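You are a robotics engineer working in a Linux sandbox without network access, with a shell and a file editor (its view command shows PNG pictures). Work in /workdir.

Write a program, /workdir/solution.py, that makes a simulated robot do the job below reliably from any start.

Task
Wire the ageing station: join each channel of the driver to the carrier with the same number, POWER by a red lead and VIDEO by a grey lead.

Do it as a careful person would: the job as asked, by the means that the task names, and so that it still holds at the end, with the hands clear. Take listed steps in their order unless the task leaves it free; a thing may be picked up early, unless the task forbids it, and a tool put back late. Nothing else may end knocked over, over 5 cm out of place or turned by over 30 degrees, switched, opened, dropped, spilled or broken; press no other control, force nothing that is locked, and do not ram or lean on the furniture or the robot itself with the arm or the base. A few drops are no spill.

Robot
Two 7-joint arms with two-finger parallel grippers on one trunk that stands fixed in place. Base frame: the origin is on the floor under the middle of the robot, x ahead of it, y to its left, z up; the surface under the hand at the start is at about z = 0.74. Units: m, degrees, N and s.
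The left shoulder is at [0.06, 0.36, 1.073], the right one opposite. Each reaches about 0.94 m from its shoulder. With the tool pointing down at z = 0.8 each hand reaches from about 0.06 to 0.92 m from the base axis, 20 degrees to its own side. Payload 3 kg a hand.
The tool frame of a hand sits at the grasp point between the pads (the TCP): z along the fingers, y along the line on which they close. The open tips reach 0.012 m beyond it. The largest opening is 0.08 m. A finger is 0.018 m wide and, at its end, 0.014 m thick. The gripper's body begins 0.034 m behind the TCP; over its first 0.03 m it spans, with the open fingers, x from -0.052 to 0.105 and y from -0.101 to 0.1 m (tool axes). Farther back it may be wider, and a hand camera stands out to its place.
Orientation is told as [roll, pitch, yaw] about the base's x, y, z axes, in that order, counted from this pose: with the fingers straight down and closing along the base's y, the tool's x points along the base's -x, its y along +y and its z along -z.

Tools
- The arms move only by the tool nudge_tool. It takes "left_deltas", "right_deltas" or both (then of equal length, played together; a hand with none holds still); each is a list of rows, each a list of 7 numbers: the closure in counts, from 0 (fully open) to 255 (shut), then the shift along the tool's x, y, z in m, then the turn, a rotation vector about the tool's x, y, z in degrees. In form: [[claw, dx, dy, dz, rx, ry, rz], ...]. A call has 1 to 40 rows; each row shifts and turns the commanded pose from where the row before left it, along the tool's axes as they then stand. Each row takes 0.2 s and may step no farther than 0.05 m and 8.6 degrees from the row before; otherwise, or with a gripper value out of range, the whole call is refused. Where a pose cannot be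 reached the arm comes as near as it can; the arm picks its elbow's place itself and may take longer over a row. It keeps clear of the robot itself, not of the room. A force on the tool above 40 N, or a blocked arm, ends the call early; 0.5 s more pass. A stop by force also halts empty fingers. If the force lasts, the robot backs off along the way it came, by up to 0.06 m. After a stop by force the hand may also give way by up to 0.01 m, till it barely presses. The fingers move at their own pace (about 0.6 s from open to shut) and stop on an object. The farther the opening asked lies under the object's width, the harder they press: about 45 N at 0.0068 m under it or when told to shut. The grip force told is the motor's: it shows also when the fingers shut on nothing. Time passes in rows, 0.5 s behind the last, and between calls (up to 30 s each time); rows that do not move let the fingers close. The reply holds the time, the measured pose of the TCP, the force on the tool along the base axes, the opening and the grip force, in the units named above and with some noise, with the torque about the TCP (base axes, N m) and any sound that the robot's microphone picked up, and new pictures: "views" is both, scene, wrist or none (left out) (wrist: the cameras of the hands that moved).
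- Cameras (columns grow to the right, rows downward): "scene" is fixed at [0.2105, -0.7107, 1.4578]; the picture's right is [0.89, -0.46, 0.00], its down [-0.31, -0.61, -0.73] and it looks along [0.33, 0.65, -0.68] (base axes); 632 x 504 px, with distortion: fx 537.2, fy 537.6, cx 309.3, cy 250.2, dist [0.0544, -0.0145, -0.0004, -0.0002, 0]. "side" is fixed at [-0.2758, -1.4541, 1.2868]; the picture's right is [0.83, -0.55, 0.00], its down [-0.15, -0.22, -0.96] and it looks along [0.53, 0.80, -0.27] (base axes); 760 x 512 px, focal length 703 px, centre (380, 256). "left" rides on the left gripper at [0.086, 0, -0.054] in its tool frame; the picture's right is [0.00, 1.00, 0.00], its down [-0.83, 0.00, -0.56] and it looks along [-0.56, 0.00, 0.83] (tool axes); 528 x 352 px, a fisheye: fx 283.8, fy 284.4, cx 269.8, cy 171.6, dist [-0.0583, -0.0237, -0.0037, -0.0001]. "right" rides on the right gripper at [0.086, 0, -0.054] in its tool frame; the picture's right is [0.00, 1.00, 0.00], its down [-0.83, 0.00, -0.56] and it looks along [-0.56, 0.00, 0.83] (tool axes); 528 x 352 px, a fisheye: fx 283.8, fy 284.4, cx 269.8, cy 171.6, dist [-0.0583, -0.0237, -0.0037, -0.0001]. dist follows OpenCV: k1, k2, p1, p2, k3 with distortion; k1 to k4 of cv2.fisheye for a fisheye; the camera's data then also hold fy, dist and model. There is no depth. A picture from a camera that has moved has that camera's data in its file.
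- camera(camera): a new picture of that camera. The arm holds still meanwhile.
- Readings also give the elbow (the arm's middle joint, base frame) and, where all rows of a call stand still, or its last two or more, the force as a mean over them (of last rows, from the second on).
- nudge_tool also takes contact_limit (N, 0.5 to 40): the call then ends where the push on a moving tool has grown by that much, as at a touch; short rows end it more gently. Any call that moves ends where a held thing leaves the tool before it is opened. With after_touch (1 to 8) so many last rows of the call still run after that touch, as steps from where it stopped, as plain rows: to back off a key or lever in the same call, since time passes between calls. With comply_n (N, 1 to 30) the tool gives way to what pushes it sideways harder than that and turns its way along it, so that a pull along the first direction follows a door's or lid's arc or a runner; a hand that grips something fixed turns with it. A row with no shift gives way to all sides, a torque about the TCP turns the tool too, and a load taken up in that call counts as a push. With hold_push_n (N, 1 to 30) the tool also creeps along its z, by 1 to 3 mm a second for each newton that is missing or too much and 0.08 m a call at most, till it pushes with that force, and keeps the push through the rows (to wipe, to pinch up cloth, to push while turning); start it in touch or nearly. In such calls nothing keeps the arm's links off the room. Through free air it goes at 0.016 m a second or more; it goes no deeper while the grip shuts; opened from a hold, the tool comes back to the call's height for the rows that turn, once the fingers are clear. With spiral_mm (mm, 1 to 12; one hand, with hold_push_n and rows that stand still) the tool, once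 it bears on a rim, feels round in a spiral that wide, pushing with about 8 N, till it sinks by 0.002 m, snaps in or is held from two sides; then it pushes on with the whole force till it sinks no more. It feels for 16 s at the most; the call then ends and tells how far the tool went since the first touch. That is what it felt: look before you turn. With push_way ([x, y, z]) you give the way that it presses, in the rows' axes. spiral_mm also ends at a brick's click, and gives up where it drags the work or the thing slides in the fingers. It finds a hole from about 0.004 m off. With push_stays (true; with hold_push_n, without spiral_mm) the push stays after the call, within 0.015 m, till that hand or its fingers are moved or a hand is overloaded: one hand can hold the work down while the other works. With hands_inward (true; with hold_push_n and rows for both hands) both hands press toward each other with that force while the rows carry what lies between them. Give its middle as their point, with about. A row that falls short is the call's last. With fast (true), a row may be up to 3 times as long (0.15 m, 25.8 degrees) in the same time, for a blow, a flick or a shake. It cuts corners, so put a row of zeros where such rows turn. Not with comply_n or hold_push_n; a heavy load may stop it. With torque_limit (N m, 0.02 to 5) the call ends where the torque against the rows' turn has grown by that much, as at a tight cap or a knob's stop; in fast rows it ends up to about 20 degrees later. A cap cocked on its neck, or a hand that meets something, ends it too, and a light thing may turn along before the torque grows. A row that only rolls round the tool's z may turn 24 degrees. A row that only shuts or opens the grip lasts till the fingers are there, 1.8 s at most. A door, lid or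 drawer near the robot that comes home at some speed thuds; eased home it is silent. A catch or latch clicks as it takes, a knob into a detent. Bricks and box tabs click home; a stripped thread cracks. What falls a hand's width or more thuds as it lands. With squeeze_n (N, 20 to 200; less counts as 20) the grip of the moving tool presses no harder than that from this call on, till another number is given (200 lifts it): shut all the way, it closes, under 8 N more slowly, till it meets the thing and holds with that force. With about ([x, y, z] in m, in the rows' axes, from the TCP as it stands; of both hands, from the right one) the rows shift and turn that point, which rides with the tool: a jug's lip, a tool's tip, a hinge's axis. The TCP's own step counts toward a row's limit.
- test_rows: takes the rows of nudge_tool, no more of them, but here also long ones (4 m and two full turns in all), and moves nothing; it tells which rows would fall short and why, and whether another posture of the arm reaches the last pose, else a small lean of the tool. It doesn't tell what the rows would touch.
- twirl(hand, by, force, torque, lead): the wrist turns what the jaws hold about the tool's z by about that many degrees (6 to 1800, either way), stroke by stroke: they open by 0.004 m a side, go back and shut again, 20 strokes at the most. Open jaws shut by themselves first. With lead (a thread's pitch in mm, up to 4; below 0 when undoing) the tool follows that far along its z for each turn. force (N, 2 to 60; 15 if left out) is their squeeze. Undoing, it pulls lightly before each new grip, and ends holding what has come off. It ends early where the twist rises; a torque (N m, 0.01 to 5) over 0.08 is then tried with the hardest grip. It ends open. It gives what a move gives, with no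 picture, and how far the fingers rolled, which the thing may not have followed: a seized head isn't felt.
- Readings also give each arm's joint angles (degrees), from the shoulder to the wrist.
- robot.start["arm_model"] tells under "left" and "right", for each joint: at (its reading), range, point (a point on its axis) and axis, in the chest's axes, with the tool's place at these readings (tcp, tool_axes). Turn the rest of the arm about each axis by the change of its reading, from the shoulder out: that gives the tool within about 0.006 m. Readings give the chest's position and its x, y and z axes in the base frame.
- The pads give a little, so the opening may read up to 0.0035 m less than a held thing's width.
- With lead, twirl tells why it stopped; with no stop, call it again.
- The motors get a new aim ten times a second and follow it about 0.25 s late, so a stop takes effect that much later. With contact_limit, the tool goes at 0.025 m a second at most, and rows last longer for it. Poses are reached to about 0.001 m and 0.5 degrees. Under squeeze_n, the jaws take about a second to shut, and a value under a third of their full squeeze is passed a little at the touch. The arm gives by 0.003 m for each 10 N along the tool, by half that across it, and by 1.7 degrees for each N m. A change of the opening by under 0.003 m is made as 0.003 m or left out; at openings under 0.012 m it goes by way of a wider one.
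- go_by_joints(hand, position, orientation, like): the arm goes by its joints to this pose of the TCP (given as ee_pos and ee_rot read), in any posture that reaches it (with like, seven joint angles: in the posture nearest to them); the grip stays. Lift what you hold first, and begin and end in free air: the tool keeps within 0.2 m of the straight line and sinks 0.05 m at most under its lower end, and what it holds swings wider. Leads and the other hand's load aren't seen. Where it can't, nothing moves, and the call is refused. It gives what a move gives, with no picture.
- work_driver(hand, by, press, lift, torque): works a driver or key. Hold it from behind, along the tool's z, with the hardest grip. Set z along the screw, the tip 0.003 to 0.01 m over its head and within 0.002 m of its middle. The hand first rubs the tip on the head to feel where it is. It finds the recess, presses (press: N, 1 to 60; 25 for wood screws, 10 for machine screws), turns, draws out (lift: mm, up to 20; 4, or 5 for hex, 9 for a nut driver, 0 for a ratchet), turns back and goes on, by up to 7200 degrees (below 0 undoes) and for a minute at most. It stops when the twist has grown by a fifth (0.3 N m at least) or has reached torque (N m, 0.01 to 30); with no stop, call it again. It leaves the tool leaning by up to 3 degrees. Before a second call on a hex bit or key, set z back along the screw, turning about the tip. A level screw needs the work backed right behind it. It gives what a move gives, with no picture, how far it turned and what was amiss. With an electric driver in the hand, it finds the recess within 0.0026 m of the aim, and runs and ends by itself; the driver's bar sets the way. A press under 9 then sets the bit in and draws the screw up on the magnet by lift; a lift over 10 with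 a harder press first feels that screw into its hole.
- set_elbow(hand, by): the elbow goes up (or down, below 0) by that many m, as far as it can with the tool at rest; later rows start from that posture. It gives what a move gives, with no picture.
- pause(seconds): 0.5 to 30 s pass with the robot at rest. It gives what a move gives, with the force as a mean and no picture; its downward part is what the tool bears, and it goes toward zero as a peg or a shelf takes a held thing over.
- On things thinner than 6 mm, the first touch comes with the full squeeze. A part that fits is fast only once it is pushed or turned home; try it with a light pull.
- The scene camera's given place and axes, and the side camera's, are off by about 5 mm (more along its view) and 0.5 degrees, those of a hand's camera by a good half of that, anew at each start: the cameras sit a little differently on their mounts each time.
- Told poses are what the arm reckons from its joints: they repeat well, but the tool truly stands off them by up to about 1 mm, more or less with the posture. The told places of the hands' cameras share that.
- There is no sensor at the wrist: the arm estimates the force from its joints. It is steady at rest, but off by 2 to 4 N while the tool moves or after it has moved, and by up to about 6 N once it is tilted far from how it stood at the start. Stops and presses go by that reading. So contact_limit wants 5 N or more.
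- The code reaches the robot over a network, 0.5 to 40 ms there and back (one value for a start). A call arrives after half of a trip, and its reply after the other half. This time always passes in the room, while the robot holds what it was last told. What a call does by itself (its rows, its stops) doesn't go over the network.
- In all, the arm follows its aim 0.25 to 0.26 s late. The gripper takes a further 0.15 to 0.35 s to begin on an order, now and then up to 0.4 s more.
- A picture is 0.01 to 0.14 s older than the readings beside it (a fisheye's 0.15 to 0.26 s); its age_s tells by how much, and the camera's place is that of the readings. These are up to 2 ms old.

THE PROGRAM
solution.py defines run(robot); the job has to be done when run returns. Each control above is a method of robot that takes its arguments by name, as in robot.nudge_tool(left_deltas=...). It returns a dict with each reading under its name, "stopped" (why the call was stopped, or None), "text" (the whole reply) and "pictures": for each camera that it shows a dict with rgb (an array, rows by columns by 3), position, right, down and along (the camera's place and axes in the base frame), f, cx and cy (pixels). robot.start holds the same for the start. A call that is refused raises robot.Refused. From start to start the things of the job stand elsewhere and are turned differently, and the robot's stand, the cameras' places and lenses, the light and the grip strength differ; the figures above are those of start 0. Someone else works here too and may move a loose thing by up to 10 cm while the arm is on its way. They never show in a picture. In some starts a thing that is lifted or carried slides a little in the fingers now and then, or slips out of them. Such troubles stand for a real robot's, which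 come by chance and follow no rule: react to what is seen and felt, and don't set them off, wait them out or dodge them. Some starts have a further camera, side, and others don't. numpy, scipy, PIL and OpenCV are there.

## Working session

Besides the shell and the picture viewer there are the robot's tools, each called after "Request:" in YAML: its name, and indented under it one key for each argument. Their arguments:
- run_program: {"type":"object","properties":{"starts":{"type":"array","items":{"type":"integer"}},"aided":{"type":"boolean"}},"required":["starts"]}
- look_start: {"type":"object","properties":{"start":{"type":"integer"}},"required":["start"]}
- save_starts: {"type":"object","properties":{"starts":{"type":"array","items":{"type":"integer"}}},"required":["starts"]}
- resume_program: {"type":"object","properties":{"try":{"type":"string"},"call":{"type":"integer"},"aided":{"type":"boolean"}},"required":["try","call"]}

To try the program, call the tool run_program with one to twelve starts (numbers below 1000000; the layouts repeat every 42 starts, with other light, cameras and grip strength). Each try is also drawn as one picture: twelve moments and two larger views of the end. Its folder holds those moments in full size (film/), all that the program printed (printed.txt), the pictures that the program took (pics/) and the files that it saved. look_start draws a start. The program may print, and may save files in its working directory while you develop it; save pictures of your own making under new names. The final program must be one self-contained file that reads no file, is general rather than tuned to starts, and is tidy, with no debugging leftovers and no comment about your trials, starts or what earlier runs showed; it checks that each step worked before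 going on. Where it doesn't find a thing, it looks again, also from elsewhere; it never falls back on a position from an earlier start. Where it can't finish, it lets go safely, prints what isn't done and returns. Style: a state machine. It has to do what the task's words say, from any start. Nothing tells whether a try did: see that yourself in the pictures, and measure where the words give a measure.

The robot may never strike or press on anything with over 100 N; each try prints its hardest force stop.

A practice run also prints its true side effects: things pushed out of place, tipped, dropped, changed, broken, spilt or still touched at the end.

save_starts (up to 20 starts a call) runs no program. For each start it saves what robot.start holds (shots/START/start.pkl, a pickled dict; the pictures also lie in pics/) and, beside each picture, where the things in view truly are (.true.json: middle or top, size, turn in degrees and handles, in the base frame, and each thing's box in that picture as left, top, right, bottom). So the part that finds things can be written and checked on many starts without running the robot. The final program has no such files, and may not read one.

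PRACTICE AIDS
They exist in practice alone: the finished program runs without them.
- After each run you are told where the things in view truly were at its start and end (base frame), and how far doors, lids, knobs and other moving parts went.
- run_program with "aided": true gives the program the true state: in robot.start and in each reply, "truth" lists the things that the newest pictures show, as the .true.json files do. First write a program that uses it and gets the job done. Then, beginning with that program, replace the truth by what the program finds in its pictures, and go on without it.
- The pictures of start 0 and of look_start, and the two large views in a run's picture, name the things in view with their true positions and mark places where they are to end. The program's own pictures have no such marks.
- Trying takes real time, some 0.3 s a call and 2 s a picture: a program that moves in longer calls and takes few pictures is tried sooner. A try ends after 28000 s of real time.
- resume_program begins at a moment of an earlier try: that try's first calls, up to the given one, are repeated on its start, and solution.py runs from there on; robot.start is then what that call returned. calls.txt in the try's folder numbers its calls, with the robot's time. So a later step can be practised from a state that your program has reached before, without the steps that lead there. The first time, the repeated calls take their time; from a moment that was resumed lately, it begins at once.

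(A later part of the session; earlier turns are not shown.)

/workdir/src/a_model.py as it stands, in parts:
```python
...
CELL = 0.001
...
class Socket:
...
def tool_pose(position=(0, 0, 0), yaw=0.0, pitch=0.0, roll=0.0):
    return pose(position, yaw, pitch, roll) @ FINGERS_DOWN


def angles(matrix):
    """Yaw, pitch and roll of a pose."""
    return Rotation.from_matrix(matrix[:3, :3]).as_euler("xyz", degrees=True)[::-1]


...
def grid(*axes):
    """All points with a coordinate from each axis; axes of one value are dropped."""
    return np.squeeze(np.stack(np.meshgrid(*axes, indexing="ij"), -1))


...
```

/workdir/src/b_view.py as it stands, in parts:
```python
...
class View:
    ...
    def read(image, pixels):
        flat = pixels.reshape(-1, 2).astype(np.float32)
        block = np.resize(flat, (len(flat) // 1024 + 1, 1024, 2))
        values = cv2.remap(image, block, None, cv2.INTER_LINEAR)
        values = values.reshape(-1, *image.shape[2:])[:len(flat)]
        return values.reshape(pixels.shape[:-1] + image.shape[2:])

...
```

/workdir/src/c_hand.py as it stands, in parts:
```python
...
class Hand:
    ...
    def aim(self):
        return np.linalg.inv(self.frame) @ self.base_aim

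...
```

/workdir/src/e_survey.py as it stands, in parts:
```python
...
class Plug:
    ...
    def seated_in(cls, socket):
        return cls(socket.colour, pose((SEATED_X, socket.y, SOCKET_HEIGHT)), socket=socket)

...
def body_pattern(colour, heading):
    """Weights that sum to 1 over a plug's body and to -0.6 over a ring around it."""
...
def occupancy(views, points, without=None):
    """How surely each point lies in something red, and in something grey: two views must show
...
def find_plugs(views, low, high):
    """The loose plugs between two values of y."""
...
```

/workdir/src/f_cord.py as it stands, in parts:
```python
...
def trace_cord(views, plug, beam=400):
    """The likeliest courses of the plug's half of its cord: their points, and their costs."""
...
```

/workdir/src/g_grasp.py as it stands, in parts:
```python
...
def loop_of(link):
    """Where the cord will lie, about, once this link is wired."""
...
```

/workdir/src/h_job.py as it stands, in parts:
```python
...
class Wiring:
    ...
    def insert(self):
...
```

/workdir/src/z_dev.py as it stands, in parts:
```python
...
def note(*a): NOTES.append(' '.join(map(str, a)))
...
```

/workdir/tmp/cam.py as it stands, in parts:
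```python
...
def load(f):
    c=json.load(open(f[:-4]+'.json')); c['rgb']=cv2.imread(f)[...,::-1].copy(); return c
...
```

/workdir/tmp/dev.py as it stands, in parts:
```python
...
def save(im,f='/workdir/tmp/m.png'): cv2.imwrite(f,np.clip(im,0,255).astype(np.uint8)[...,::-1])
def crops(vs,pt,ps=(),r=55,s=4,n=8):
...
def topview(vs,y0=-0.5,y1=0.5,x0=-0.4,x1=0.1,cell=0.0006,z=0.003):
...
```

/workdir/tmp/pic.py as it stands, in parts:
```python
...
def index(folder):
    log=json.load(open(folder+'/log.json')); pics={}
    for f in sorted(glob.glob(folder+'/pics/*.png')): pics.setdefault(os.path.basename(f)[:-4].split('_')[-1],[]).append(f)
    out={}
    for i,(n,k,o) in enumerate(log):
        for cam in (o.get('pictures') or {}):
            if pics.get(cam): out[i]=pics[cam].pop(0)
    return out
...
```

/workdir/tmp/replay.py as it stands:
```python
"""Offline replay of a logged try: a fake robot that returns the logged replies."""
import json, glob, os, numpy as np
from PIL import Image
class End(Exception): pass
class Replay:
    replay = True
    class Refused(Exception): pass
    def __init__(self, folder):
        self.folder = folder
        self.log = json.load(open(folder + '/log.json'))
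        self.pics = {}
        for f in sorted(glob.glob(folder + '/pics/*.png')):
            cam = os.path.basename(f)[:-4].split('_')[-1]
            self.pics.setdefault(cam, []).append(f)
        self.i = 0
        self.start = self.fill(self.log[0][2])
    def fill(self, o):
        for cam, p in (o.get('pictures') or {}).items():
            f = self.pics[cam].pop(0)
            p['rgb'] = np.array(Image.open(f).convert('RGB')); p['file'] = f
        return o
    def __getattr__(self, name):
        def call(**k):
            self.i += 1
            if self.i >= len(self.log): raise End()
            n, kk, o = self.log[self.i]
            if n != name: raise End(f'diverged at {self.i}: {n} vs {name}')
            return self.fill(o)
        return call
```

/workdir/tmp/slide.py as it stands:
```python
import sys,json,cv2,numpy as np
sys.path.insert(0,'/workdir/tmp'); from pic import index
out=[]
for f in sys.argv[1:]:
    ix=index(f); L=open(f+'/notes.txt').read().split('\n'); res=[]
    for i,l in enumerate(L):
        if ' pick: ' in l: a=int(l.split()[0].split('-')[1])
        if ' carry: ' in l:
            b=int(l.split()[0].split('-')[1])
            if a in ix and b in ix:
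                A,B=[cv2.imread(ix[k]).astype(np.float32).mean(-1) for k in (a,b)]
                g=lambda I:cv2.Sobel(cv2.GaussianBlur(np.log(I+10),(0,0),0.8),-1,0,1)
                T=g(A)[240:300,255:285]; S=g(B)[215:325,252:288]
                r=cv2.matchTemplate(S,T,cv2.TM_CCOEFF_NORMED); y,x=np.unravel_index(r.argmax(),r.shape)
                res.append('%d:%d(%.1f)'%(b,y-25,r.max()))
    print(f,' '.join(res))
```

```bash
cd /workdir; sed -i "s|sorted(glob.glob(folder+'/pics/\*.png'))|sorted(glob.glob(folder+'/pics/*.png'),key=lambda f:int(os.path.basename(f).split('_')[0]))|" tmp/pic.py; sed -i "s|sorted(glob.glob(folder + '/pics/\*.png'))|sorted(glob.glob(folder + '/pics/*.png'),key=lambda f:int(os.path.basename(f).split('_')[0]))|" tmp/replay.py; python3 tmp/slide.py runs/013_start1
cat > tmp/logviews.py <<'EOF'
"""Rebuild calibrated views from a logged try without replaying its decisions."""
import sys,json,numpy as np
sys.path.insert(0,'/workdir/tmp')
from PIL import Image
from pic import index
class Log:
    def __init__(self,folder,G):
        self.G=G; self.folder=folder; self.log=json.load(open(folder+'/log.json')); self.ix=index(folder)
        self.notes=open(folder+'/notes.txt').read().split('\n')
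        st=self.log[0][2]
        for cam,p in st['pictures'].items(): p['rgb']=np.array(Image.open(f'{folder}/pics/000_{cam}.png').convert('RGB'))
        class R: start=st
        self.hands={n:G['Hand'](R,n) for n in ('left','right')}
        rig,_=G['locate_rig']([G['View'](st['pictures'][n],h) for n,h in self.hands.items()])
        end=int([l for l in self.notes if ' calibrate:' in l][-1].split()[0].split('-')[1])
        for n,h in self.hands.items():
            h.frame=h.frame@rig
            G['calibrate'](h,[self.view(i) for i in self.ix if 0<i<=end and self.log[i][1].get('camera')==n])
    def view(self,i):
        i=min(k for k in self.ix if k>=i)
        (n,p),=self.log[i][2]['pictures'].items(); h=self.hands[n]
        j=i
        while n+'_ee_pos' not in self.log[j][2]: j-=1
        h.note(self.log[j][2]); p=dict(p,rgb=np.array(Image.open(self.ix[i]).convert('RGB')))
        v=self.G['View'](p,h); v.call=i; v.hand=h; return v
    def views(self,a,b): return [self.view(i) for i in sorted(self.ix) if a<=i<=b]
EOF
cat > tmp/t1.py <<'EOF'
exec(open('/workdir/tmp/dev.py').read())
from logviews import Log
L=Log('runs/013_start4',globals())
out=[]
for (a,b,S) in ((371,379,[(2,GREY),(2,RED),(3,RED)]),(606,614,[(1,GREY),(2,GREY),(2,RED)])):
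    vs=L.views(a,b); yc=-0.2 if a<400 else 0
    im,px=topview(vs,yc-0.25,yc+0.25,-0.3,0.03,0.0007,0.02)
    for ch,c in S:
        for d in (True,False):
            s=Socket(ch,c,d); p=trace_cord(vs,Plug.seated_in(s))[0][0]
            print(s,[tuple(int(x) for x in (q-(0,s.y,0))*1000) for q in p[::4]])
            cv2.polylines(im,[px(p)],False,(255,255,0),1)
        cv2.polylines(im,[px(loop_of(Socket(ch,c,True)))],False,(0,0,255),1)
    out.append(im)
save(np.hstack(out))
EOF
python3 tmp/t1.py
```

```text
runs/013_start1 103:0(0.8) 133:0(0.8) 163:0(0.9) 195:0(0.9) 418:0(0.7) 498:0(0.8) 653:0(0.8) 714:5(0.2) 745:0(0.9) 777:0(0.9) 809:0(0.8) 841:0(0.9) 874:0(0.8) 925:22(0.3) 957:0(0.6)
driver channel 3 VIDEO [(-36, 0, 36), (-55, 0, 29), (-68, -6, 15), (-80, -13, 2), (-94, -27, 6), (-106, -42, 12), (-115, -55, 23), (-124, -69, 35), (-133, -79, 50)]
carrier 3 VIDEO [(-36, 0, 36), (-56, 1, 34), (-75, 5, 31), (-93, 11, 25), (-110, 19, 18), (-125, 32, 12), (-141, 42, 8), (-157, 53, 5), (-163, 72, 4)]
driver channel 3 POWER [(-36, 0, 36), (-56, -1, 32), (-74, -5, 27), (-91, -11, 18), (-108, -18, 9), (-124, -25, 2), (-139, -38, 2), (-154, -51, 2), (-165, -67, 2)]
carrier 3 POWER [(-36, 0, 36), (-56, 2, 32), (-75, 5, 29), (-93, 11, 25), (-111, 20, 19), (-125, 32, 13), (-142, 41, 7), (-158, 51, 2), (-166, 69, 2)]
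driver channel 4 POWER [(-36, 0, 36), (-56, 0, 32), (-74, -7, 29), (-91, -17, 26), (-108, -27, 23), (-121, -42, 20), (-132, -59, 17), (-144, -74, 14), (-151, -93, 10)]
carrier 4 POWER [(-36, 0, 36), (-56, 2, 33), (-73, 11, 30), (-89, 23, 27), (-104, 36, 24), (-116, 51, 21), (-131, 65, 18), (-144, 79, 14), (-150, 97, 11)]
driver channel 2 VIDEO [(-36, 0, 36), (-56, -1, 36), (-75, 3, 32), (-93, 10, 27), (-110, 19, 24), (-126, 30, 21), (-143, 40, 17), (-159, 50, 11), (-166, 68, 4)]
carrier 2 VIDEO [(-36, 0, 36), (-56, -2, 35), (-75, -8, 32), (-92, -16, 25), (-109, -26, 21), (-126, -35, 18), (-143, -45, 14), (-158, -56, 6), (-167, -72, 3)]
driver channel 3 VIDEO [(-36, 0, 36), (-55, -5, 33), (-71, -16, 30), (-87, -28, 27), (-102, -40, 24), (-115, -55, 18), (-130, -67, 12), (-147, -74, 6), (-161, -87, 2)]
carrier 3 VIDEO [(-36, 0, 36), (-55, -1, 31), (-73, -2, 22), (-90, 2, 13), (-107, 10, 7), (-124, 20, 2), (-139, 33, 2), (-154, 45, 2), (-162, 63, 3)]
driver channel 3 POWER [(-36, 0, 36), (-55, -6, 36), (-74, -11, 32), (-93, -17, 29), (-109, -27, 23), (-125, -37, 17), (-141, -47, 11), (-158, -57, 5), (-168, -72, 2)]
carrier 3 POWER [(-36, 0, 36), (-56, 1, 32), (-74, 5, 27), (-92, 9, 18), (-108, 15, 9), (-124, 24, 2), (-141, 34, 2), (-157, 47, 2), (-167, 64, 2)]
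```

View /workdir/tmp/m.png

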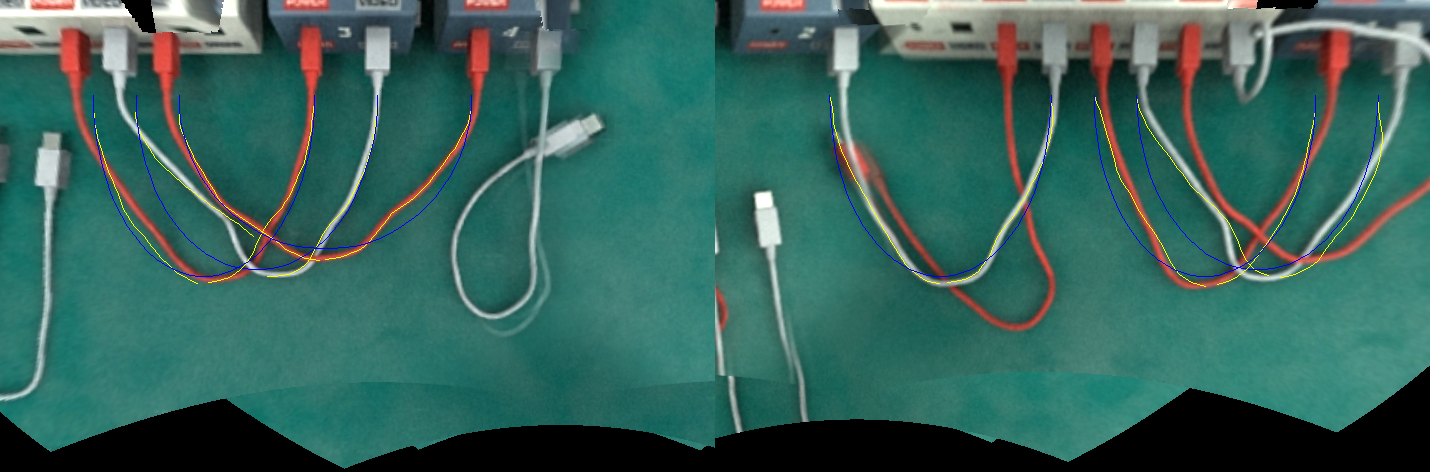

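```bash
cd /workdir; cat > tmp/t2.py <<'EOF'
exec(open('/workdir/tmp/dev.py').read())
import sys
for f in sys.argv[1:]:
    log=json.load(open(f+'/log.json')); aim={}; err={}
    P=lambda o,h:tool_pose(o[h+'_ee_pos'],*o[h+'_ee_rot'][::-1])
    for h in('left','right'): aim[h]=P(log[0][2],h)
    for i,(n,k,o) in enumerate(log):
        if n=='nudge_tool':
            h='left' if 'left_deltas' in k else 'right'
            for r in k[h+'_deltas']:
                d=np.eye(4); d[:3,3]=r[1:4]; d[:3,:3]=Rotation.from_rotvec(r[4:],degrees=True).as_matrix(); aim[h]=aim[h]@d
            if o['stopped']: aim[h]=P(o,h)
        if 'left_ee_pos' in o: err[i]=(n[0],(P(o,h)-aim[h])[:3,3]*1000,angles(P(o,h)@np.linalg.inv(aim[h]))) if i else None
    for l in open(f+'/notes.txt'):
        if ' insert: ' in l:
            a=int(l.split('-')[0])
            print(a,' | '.join('%s %4.1f %4.1f %4.1f'%(err[i][0],*err[i][1]) for i in range(a-3,a+3) if i in err),err[a][2].round(1))
EOF
python3 tmp/t2.py runs/013_start7 runs/013_start0 | head -36
```

```text
104 n  0.1 -0.1 -1.2 | p  0.2  0.0 -0.9 | n -0.2 -0.3 -0.4 | n -1.5 -0.5 -0.3 | n -1.1 -0.3 -0.3 [ 0.1 -0.   0. ]
136 n  0.6 -0.2 -1.5 | p  0.5  0.0 -1.5 | n  0.7 -0.2 -1.1 | n  0.2  0.1 -0.5 | n -0.6  0.2 -0.2 [-0.1 -0.2  0.3]
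166 n  0.9  0.2 -2.2 | p  0.8  0.3 -2.2 | n  0.3 -0.1 -2.3 | n -1.5 -0.1 -0.5 | n -2.9  0.0 -0.4 [-0.1 -0.1  0.1]
198 n -0.5 -0.1  0.5 | p -0.5 -0.1  0.4 | n -0.6  0.0 -0.2 | n -2.5 -0.2 -0.4 | n -3.1 -0.3 -0.3 [0.  0.  0.2]
231 n -0.4  0.0 -0.4 | p -0.3  0.0 -0.1 | n -0.4  0.0 -0.4 | n -1.8  0.2 -0.9 | n -2.8  0.3 -0.9 [ 0.2 -0.   0. ]
264 n -0.7 -0.3 -0.2 | p -0.8 -0.3 -0.3 | n -1.1 -0.6 -0.7 | n -2.7  0.2 -0.1 | n -3.5  0.0 -0.2 [ 0.1 -0.  -0.2]
297 n -0.7 -0.6 -0.1 | p -0.8 -0.5 -0.1 | n -1.4 -1.2 -1.2 | n -3.2  0.0 -0.2 | n -3.7  0.1  0.0 [-0.1 -0.  -0.1]
332 n -1.4 -0.7  0.1 | p -1.5 -0.4  0.3 | n -1.7  0.1  0.1 | n -3.6 -0.2  0.8 | n -4.4 -0.2  0.8 [ 0.1 -0.1  0.1]
423 n -1.4  0.0 -0.3 | p -1.5  0.3 -0.2 | n -1.4  0.9 -0.6 | n -2.4 -0.3  0.7 | n -3.4 -0.3  0.6 [-0.1 -0.1  0.1]
483 n -1.6  0.3 -0.1 | p -1.6  0.3  0.1 | n -1.1  0.1 -0.3 | n -3.3 -0.4  0.8 | n -4.2 -0.3  0.7 [0.3 0.  0.1]
516 n -1.1  0.3 -1.3 | p -1.1  0.4 -1.0 | n -1.4  1.0 -0.8 | n -2.9  1.3 -1.1 | n -4.3  1.3 -0.8 [ 0.2 -0.1  0.2]
549 n -2.0  1.6 -1.1 | p -2.0  1.6 -1.1 | n -2.1  1.5 -0.8 | n -2.6  1.9 -0.9 | n -2.4  1.7 -1.1 [ 0.4 -0.2  0.1]
581 n -1.2 -0.4 -0.9 | p -1.2 -0.6 -0.8 | n -1.3  0.1 -1.8 | n -2.5  0.1 -0.2 | n -2.1 -0.0 -0.2 [-0.2  0.  -0. ]
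632 n -0.9 -0.6 -1.2 | p -0.8 -1.0 -1.7 | n -1.1 -0.6 -1.3 | n -3.9 -0.4 -1.0 | n -3.3  0.1  0.2 [-0.3  0.  -0.1]
664 n -1.1 -1.3 -1.0 | p -1.1 -1.3 -0.9 | n -0.9 -1.1 -0.7 | n -3.7 -0.4 -0.3 | n -4.3 -0.2 -0.2 [0.2 0.  0. ]
696 n -1.6 -1.4 -1.1 | p -1.6 -1.4 -1.4 | n -1.1 -0.5 -1.2 | n -5.5 -1.6 -1.6 | p -5.5 -1.6 -1.6 [ 0. -0. -0.]
727 n -2.0 -1.2 -1.4 | p -2.0 -1.4 -1.3 | n -1.5 -1.2 -1.2 | n -3.3  0.2 -0.9 | n -4.2  0.3 -0.5 [-0.2  0.1 -0.1]
761 n -0.7  1.4 -1.4 | p -0.7  1.7 -1.3 | n -1.4  1.5 -1.5 | n -2.4  1.3 -1.0 | n -3.2  1.4 -0.9 [ 0.2 -0.3  0.3]
794 n -0.8  1.5 -0.8 | p -0.9  1.6 -0.8 | n -0.1  2.1 -1.4 | n -2.4  1.7 -0.9 | n -3.1  1.5 -0.8 [0.1 0.  0.1]
827 n -0.1  1.0 -1.8 | p -0.1  0.9 -1.7 | n -0.2  0.9 -1.9 | n -1.9  1.3 -1.0 | n -3.0  1.1 -0.8 [ 0.  -0.2  0.2]
859 n -0.5  1.4 -1.5 | p -0.4  1.6 -1.4 | n  0.4  1.0 -0.9 | n -2.0  1.3 -0.8 | n -3.3  1.2 -0.8 [ 0.3 -0.2 -0.2]
892 n  0.5  1.2 -2.0 | p  0.4  1.1 -1.9 | n  0.7  1.3 -2.2 | n -1.9  1.2 -0.5 | n -2.8  1.5 -0.7 [0.2 0.  0. ]
103 n  0.3  1.2 -0.2 | p  0.4  1.0  0.0 | n  1.0  1.3  0.4 | n -2.3  0.2 -0.1 | n -2.9  0.5 -0.1 [-0.1 -0.1 -0. ]
136 n  1.9  1.2  0.3 | p  1.7  1.1  0.4 | n  1.4  1.0 -0.6 | n -1.7 -0.1 -0.0 | n -2.6  0.3 -0.0 [ 0.3 -0.2 -0. ]
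165 n  1.2  0.6 -0.6 | p  1.0  0.6 -0.8 | n  1.8  1.0 -0.2 | n -1.6 -0.1  0.1 | n -2.4 -0.1  0.1 [ 0.2  0.  -0.2]
195 n -0.5 -0.1 -1.4 | p -0.4  0.5 -0.8 | n  0.2  0.6 -0.7 | n -4.4  1.0  0.0 | n -6.0  0.8  0.4 [ 0.2  0.1 -0.1]
227 n -0.3  0.5  0.3 | p -0.3  0.4  0.4 | n -0.5  0.5  0.3 | n -2.4  0.5  0.3 | n -3.1  0.2  0.0 [0.2 0.1 0.1]
260 n  1.3  1.5  0.4 | p  1.3  1.5  0.0 | n  1.9  1.8 -0.2 | n -5.7  0.8  0.0 | p -5.7  0.9  0.0 [ 0.1 -0.3 -0. ]
300 n -0.8 -1.8 -0.3 | p -0.9 -1.8 -0.2 | n -1.5 -1.6 -0.7 | n -4.5 -1.0  0.0 | n -6.4 -0.9  0.1 [-0.2  0.2 -0.1]
361 n  0.9 -1.2 -0.2 | p  0.8 -1.2 -0.1 | n  0.7 -1.4 -0.3 | n -6.8 -1.5 -0.9 | p -6.7 -1.6 -1.0 [-0.3 -0.  -0.4]
401 n -1.3 -1.0 -1.1 | p -1.3 -1.1 -0.9 | n -0.9 -0.8 -0.6 | n -5.8 -1.3 -1.0 | p -5.8 -1.3 -1.0 [-0.3  0.4  0. ]
432 n -0.8  0.3  0.8 | p -0.8  0.2  0.9 | n -0.1 -0.0  0.9 | n -1.7 -0.0  0.7 | n -1.5 -0.1  0.8 [ 0.1  0.3 -0.3]
465 n -2.8  1.6  0.5 | p -3.3  2.0  0.1 | n -3.1  1.5  0.3 | n -4.9  2.0  0.4 | n -5.8  2.2  0.2 [ 0.1 -0.2  0. ]
494 n -2.3  1.6  0.1 | p -2.4  1.5  0.2 | n -2.0  1.9  0.0 | n -4.6  1.9  0.5 | n -5.2  2.0  0.8 [ 0.2 -0.  -0.1]
527 n -2.7  1.6  0.5 | p -2.7  1.6  0.2 | n -3.3  1.6 -0.1 | n -5.5  2.0  0.6 | n -5.7  2.1  0.6 [ 0.4 -0.1  0.1]
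560 n -2.4  2.0  0.2 | p -2.4  2.1  0.1 | n -2.3  2.3  0.0 | n -6.5  1.9  0.5 | p -6.5  1.9  0.5 [0.  0.1 0.1]
```

```bash
cd /workdir; cat > tmp/brief.sh <<'EOF'
#!/bin/sh
# brief.sh folder from to
awk -v a=$2 -v b=$3 '{n=($1=="STOP"||$1=="HEARD")?$2+0:$1+0} n>=a&&n<=b' runs/$1/notes.txt | grep -v " survey:\| carry: $\| release: $" | sed 's/ cpu[0-9]*//; s/stopped in row/row/; s/the force on the tool changed by as much.*/contact/; s/the force on the tool passed its limit at/LIMIT/; s/(the readings are.*//; s/ (left hand)//; s/ (right hand)//' | cut -c1-${4:-170} | awk '!/choose/ || (last!=$NF){print} /choose/{last=$NF}'
EOF
chmod +x tmp/brief.sh; tmp/brief.sh 013_start1 204 660; echo; tmp/brief.sh 013_start2 236 470
```

```text
207-206 t279 choose: left r(-74,168,6.5 y11 p-1 r1 m0.79) -> C2r
216-218 t297 approach: r(-74,168,7.0 y11 p-3 r0 m0.78) grasp (-74.2,165.8,15.5 y11.5 p0.0 r0.0) o22 c16.3
219-226 t313 pull_free: r(-74,168,7.0 y11 p-3 r0 m0.78) grasp (-142.6,157.1,12.8 y11.5 p0.0 r0.0) o16 c23.7
236-266 t357 overview: 11+4 r(-75,404,6.7 y26 p-2 r5 m0.78) r(-55,362,6.8 y25 p-2 r0 m0.77) g(-97,279,7.2 y35 p-2 r-6 m0.79) g(-70,241,7.1 y35 p-2 r7 m0.76) r(-74,110,6.2
267-267 t370 choose: left g(-97,279,7.2 y35 p-2 r-6 m0.79) -> C1g
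277-276 t380 choose: left r(-75,109,5.7 y-158 p4 r-17 m0.56) -> D2r
286-285 t391 choose: left g(-97,279,8.0 y35 p-2 r-6 m0.78) -> C1g
295-294 t403 choose: left r(-75,109,5.3 y-159 p4 r-16 m0.56) -> D2r
304-303 t414 choose: left g(-97,279,7.7 y35 p-2 r-6 m0.79) -> C1g
313-313 t432 choose: right g(-67,-194,6.9 y5 p-2 r-8 m0.72) -> C3g
323-325 t448 approach: g(-67,-194,7.0 y5 p0 r-1 m0.79) grasp (-79.4,-200.3,16.2 y31.8 p-21.0 r3.0) o37 c13.7
326-332 t459 pull_free: g(-67,-194,7.0 y5 p0 r-1 m0.79) grasp (-96.5,-195.5,17.2 y8.8 p0.0 r0.0) o16 c0.8
333-332 t459 choose: right r(-75,109,5.4 y-159 p4 r-16 m0.57) -> D2r
342-342 t475 choose: left g(-96,278,6.4 y35 p-3 r1 m0.75) -> C1g
352-351 t485 choose: left r(-75,109,5.2 y-158 p4 r-14 m0.57) -> D2r
361-360 t497 choose: left g(-97,279,7.4 y35 p-2 r-6 m0.79) -> C1g
370-369 t509 choose: left r(-75,109,4.8 y-159 p4 r-16 m0.55) -> D2r
379-378 t521 choose: left g(-97,279,7.7 y35 p-3 r-7 m0.78) -> C1g
388-387 t531 choose: left r(-75,109,5.4 y-159 p5 r-17 m0.55) -> D2r
397-397 t551 choose: right g(-67,-194,7.0 y6 p-1 r1 m0.72) -> C3g
407-409 t567 approach: g(-67,-193,7.0 y5 p0 r0 m0.77) grasp (-73.1,-196.6,14.0 y31.4 p0.0 r0.0) o37 c6.9
410-415 t576 pick: w15.2 held (6.1,0.0,-9.0 y0.0 p-0.0 r0.0)
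419-422 t587 insert: F 2 10 13 10 depth -8.1 dev [-0.8  0.2]
426-456 t623 overview: 10+5 r(-75,404,6.5 y25 p-2 r5 m0.78) r(-54,363,6.4 y25 p-2 r0 m0.78) g(-97,279,6.9 y35 p-2 r-6 m0.79) g(-70,241,6.8 y35 p-2 r7 m0.77) r(-74,110,6.0
457-457 t636 choose: right g(-70,-149,6.8 y14 p-2 r0 m0.74) -> D3g
467-469 t652 approach: g(-70,-149,8.3 y11 p7 r-14 m0.79) grasp (-78.5,-153.5,15.6 y-4.1 p0.0 r0.0) o32 c11.3
470-477 t667 pull_free: g(-70,-149,8.3 y11 p7 r-14 m0.79) grasp (-125.9,-165.7,16.0 y24.9 p0.0 r0.0) o10 c2.9
487-489 t681 approach: g(-69,-105,7.6 y25 p-1 r-5 m0.78) grasp (-69.3,-105.0,14.0 y25.8 p0.0 r0.0) o26 c0.4
490-495 t688 pick: w15.1 held (0.2,0.0,-7.9 y0.0 p-0.1 r0.0)
499-505 t701 insert: F 1 4 6 10 12 12 10 depth -2.8 dev [-0.8  0. ]
509-539 t738 overview: 9+6 r(-75,404,6.6 y25 p-2 r5 m0.79) r(-55,362,6.5 y25 p-2 r0 m0.77) g(-97,279,7.0 y35 p-1 r-7 m0.78) g(-70,241,6.8 y35 p-2 r6 m0.77) r(-74,110,6.0 
540-539 t738 choose: left g(-97,279,7.0 y35 p-1 r-7 m0.78) -> C1g
550-549 t757 choose: left r(-76,109,5.7 y-160 p4 r-18 m0.55) -> D2r
559-558 t768 choose: left g(-97,279,7.7 y35 p-2 r-6 m0.79) -> C1g
568-567 t778 choose: left r(-75,109,5.4 y-159 p4 r-17 m0.57) -> D2r
577-576 t790 choose: left g(-97,279,7.5 y35 p-2 r-5 m0.78) -> C1g
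587-586 t802 choose: left r(-75,109,5.6 y-159 p4 r-18 m0.58) -> D2r
596-595 t814 choose: left g(-97,279,7.6 y35 p-2 r-6 m0.78) -> C1g
605-604 t826 choose: left r(-75,109,5.8 y-158 p4 r-18 m0.57) -> D2r
614-613 t838 choose: left g(-97,279,8.0 y35 p-1 r-5 m0.78) -> C1g
623-622 t850 choose: left r(-75,109,5.7 y-158 p4 r-17 m0.54) -> D2r
632-632 t868 choose: right r(-120,-274,6.8 y-6 p-1 r0 m0.74) -> C4r
642-644 t883 approach: r(-120,-274,6.1 y-5 p-1 r-3 m0.80) grasp (-120.5,-274.3,14.0 y-13.9 p0.0 r0.0) o25 c1.0
645-650 t890 pick: w11.1 held (-0.7,0.0,-8.3 y0.0 p0.3 r0.0)
654-658 t902 insert: F -1 4 6 8 9 depth -2.3 dev [-0.8 -0.1]

236-238 t334 put_down: 
239-238 t334 choose: right r(-114,0,6.8 y-12 p-2 r0 m0.77) -> D3r
248-250 t353 approach: r(-102,-1,6.8 y-15 p-2 r0 m0.81) grasp (-103.7,-4.4,18.5 y-41.2 p0.0 r3.0) o32 c16.7
251-258 t370 pull_free: r(-102,-1,6.8 y-15 p-2 r0 m0.81) grasp (-150.1,10.5,14.6 y-18.2 p0.0 r4.0) o16 c3.0
268-267 t379 choose: right r(-86,-123,6.4 y-11 p0 r-7 m0.76) -> C3r
277-279 t400 approach: r(-86,-123,7.1 y-11 p-2 r-2 m0.80) grasp (-96.4,-121.0,18.3 y4.3 p-7.0 r9.0) o28 c23.6
280-286 t411 pull_free: r(-86,-123,7.1 y-11 p-2 r-2 m0.80) grasp (-115.4,-118.8,16.1 y-5.7 p0.0 r4.0) o10 c11.8
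296-298 t428 approach: r(-86,-122,6.9 y-9 p-2 r-3 m0.81) grasp (-94.2,-120.5,18.4 y16.1 p0.0 r9.0) o32 c23.6
299-305 t439 pull_free: r(-86,-122,6.9 y-9 p-2 r-3 m0.81) grasp (-114.9,-118.6,16.1 y-9.9 p0.0 r4.0) o10 c9.8
315-317 t457 approach: r(-85,-122,6.7 y-8 p-1 r-3 m0.80) grasp (-94.3,-120.5,18.4 y7.5 p0.0 r9.0) o28 c20.6
318-323 t467 pick: w10.6 held (6.8,0.0,-12.5 y0.0 p-2.5 r0.0)
327-331 t479 insert: F -0 8 11 11 10 depth -2.8 dev [ 0.6 -0.4]
335-334 t484 choose: right r(-71,-101,6.7 y-10 p-1 r1 m0.79) -> D3r
344-346 t500 approach: r(-65,-89,6.9 y7 p-3 r-1 m0.81) grasp (-67.4,-90.6,16.9 y7.3 p0.0 r6.0) o17 c5.8
347-352 t507 pick: w11.0 held (1.7,0.0,-10.0 y0.0 p0.2 r0.0)
356-363 t524 insert: F 2 10 15 -0 depth -34.4 dev [ 1.8 -1.4]
     STOP 364 row 3: contact
364-366 t528 put_down: 
376-378 t544 approach: r(-39,-37,12.7 y25 p16 r-5 m0.77) grasp (-46.3,-44.7,20.0 y-0.7 p0.0 r3.0) o32 c17.6
     STOP 384 row 4: contact
379-386 t557 pull_free: r(-39,-37,12.7 y25 p16 r-5 m0.77) grasp (-96.0,-73.0,35.3 y38.3 p0.0 r0.0) o16 c3.1
396-398 t576 approach: r(-47,-30,11.9 y32 p19 r-4 m0.81) grasp (-55.9,-34.2,19.1 y6.9 p0.0 r6.0) o32 c40.7
     STOP 404 row 4: contact
399-407 t591 pull_free: r(-47,-30,11.9 y32 p19 r-4 m0.81) grasp (-106.1,-77.7,34.6 y36.9 p0.0 r0.0) o16 c5.3
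417-419 t608 approach: r(-50,-30,11.8 y33 p18 r-7 m0.80) grasp (-56.4,-39.2,19.0 y7.1 p0.0 r6.0) o32 c32.0
420-427 t624 pull_free: r(-50,-30,11.8 y33 p18 r-7 m0.80) grasp (-109.1,-79.2,37.6 y40.1 p0.0 r0.0) o16 c3.8
437-439 t640 approach: r(-96,13,12.9 y-143 p-22 r10 m0.79) grasp (-92.5,18.7,21.7 y-159.1 p0.0 r-3.0) o28 c23.6
440-446 t655 pull_free: r(-96,13,12.9 y-143 p-22 r10 m0.79) grasp (-34.2,31.2,12.3 y178.9 p0.0 r0.0) o10 c13.5
456-458 t676 approach: r(-94,14,13.5 y35 p24 r-2 m0.80) grasp (-99.7,11.0,20.8 y35.8 p0.0 r0.0) o22 c8.0
459-464 t682 pick: w11.2 held (6.7,0.0,-7.4 y0.0 p24.2 r0.0)
468-474 t697 insert: F 1 15 -0 depth -35.6 dev [-0.1 -0.5]
```

```bash
cd /workdir; python3 tmp/pic.py runs/013_start1 209 218 229 315 325 409 418 459 469 c=3 s=1 g=1.0
```

```text
(no output)
```

View /workdir/tmp/m.png

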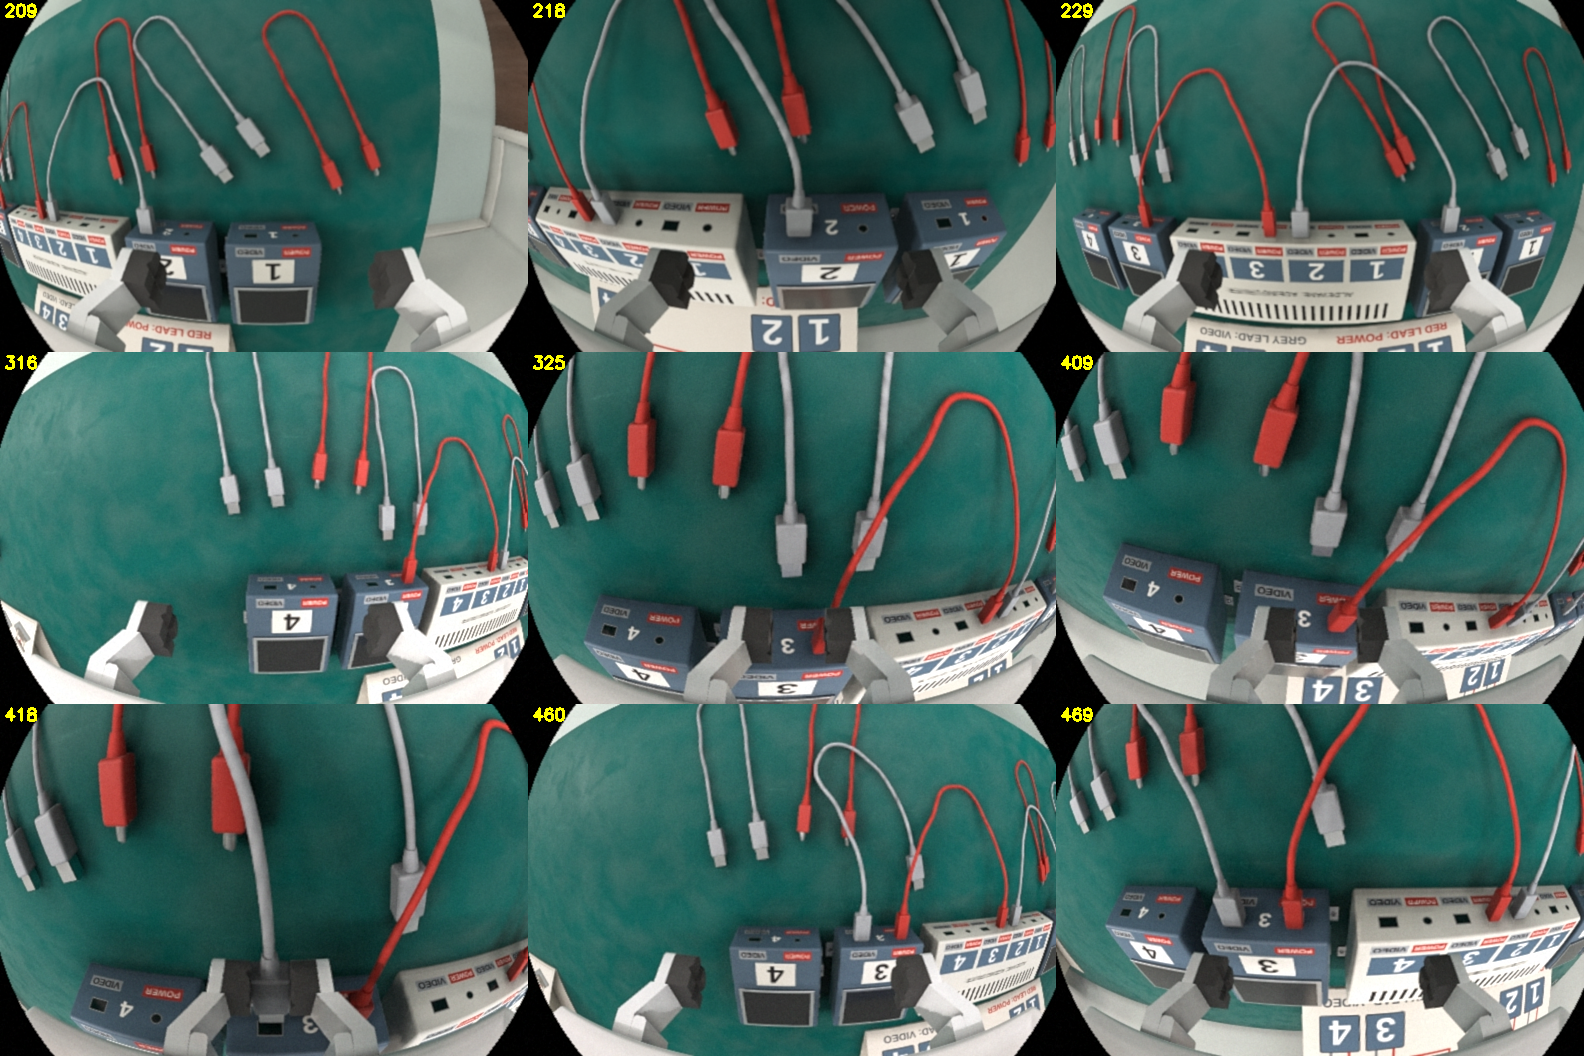

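```bash
cd /workdir; cat > tmp/t3.py <<'EOF'
exec(open('/workdir/tmp/dev.py').read())
from logviews import Log
import sys
L=Log('runs/013_start1',globals())
pl=lambda p:'%s(%d,%d,%.1f y%d p%d r%d m%.2f)' % (p.colour[0], *(p.position * 1000), *angles(p.pose), p.match)
vs=L.views(277,285)
t=time.time(); ps=find_plugs(vs,0.0,0.2); print(time.time()-t,[pl(p) for p in ps])
xs, ys = np.arange(-0.13, -0.02, CELL), np.arange(0.06,0.17, CELL)
levels = np.arange(0.003, 0.025, 0.003)
solid = occupancy(vs, grid(xs, ys, levels))
columns = np.minimum(solid[:, :, :-2], solid[:, :, 2:])
fp=columns[...,0].max(-1)
fits = np.array([cv2.filter2D(fp, -1, body_pattern(RED, h)) for h in range(0,180,10)]).max(0)
a=np.hstack([cv2.resize(np.dstack([x]*3)*255,(440,440),interpolation=0) for x in (fp,fits.clip(0,1))])
b=crops(vs,(-0.075,0.115,0.006),ps,r=37,s=6,n=3)
save(np.hstack([a,b[:440]]))
EOF
python3 tmp/t3.py
```

```text
1.4646754264831543 ['r(-74,111,6.8 y-159 p-5 r0 m0.78)']
```

View /workdir/tmp/m.png

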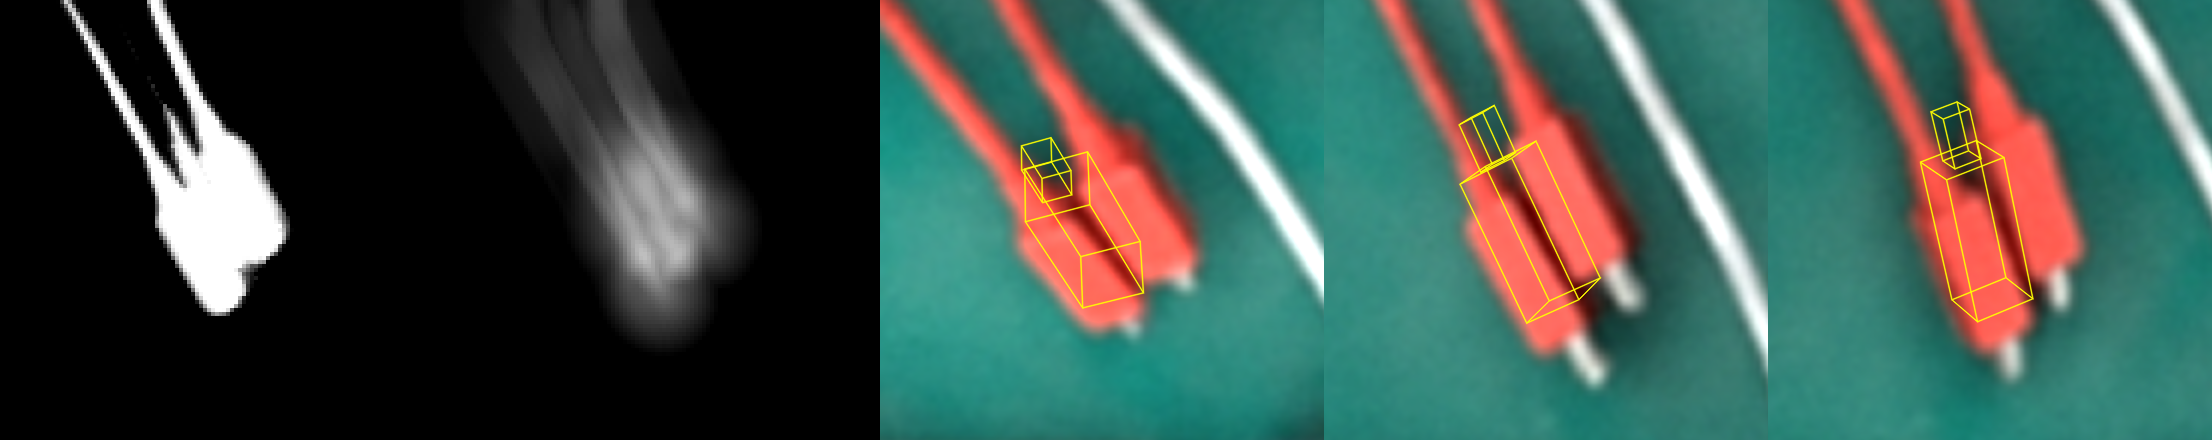

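```bash
cd /workdir; cat > tmp/t3.py <<'EOF'
exec(open('/workdir/tmp/dev.py').read())
from logviews import Log
pl=lambda p:'%s(%d,%d,%.1f y%d p%d r%d m%.2f)' % (p.colour[0], *(p.position * 1000), *angles(p.pose), p.match)
rows=[]
for f,a,b,pt in (('013_start1',277,285,(-0.075,0.115,0.006)),('013_start0',663,671,(-0.172,0.012,0.01)),('013_start2',428,436,(-0.096,0.013,0.01)),('013_start4',736,744,(-0.036,0.17,0.006))):
    L=Log('runs/'+f,globals()); vs=L.views(a,b)
    t=time.time(); ps=find_plugs(vs,pt[1]-0.2,pt[1]+0.2); print('%.1f'%(time.time()-t),*[pl(p) for p in ps])
    c=crops(vs,pt,ps,r=50,s=4,n=3); rows.append(np.pad(c,((0,0),(0,1200-c.shape[1]),(0,0))))
save(np.vstack(rows)[::1])
EOF
python3 tmp/t3.py; python3 -c "
import cv2;a=cv2.imread('/workdir/tmp/m.png');cv2.imwrite('/workdir/tmp/m.png',cv2.resize(a[400:],None,fx=0.8,fy=0.8,interpolation=cv2.INTER_AREA))"
```

```text
2.2 g(-70,241,7.5 y35 p-1 r3 m0.81) g(-97,279,8.0 y35 p-2 r-6 m0.78) r(-74,111,6.8 y-159 p-5 r0 m0.78)
2.0 g(-43,-125,8.5 y-28 p-4 r0 m0.72) g(-57,-164,8.3 y-31 p-3 r-6 m0.72) r(-172,12,12.6 y-113 p-17 r20 m0.71) g(-50,194,6.5 y-4 p-1 r0 m0.69)
2.1 r(-153,119,6.4 y-27 p0 r-5 m0.80) r(-95,13,13.2 y-142 p-19 r6 m0.79) r(-132,160,6.7 y-27 p-1 r-2 m0.77) g(-53,76,7.6 y-20 p-2 r-10 m0.76) g(-69,32,7.2 y-20 p-2 r3 m0.75)
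3.4 g(-127,212,5.4 y10 p5 r12 m0.87) g(-134,257,7.6 y12 p7 r2 m0.87) r(-55,325,6.5 y28 p-6 r5 m0.78) r(-80,364,6.7 y28 p-6 r8 m0.77) r(-35,167,8.7 y36 p12 r-13 m0.67)
```

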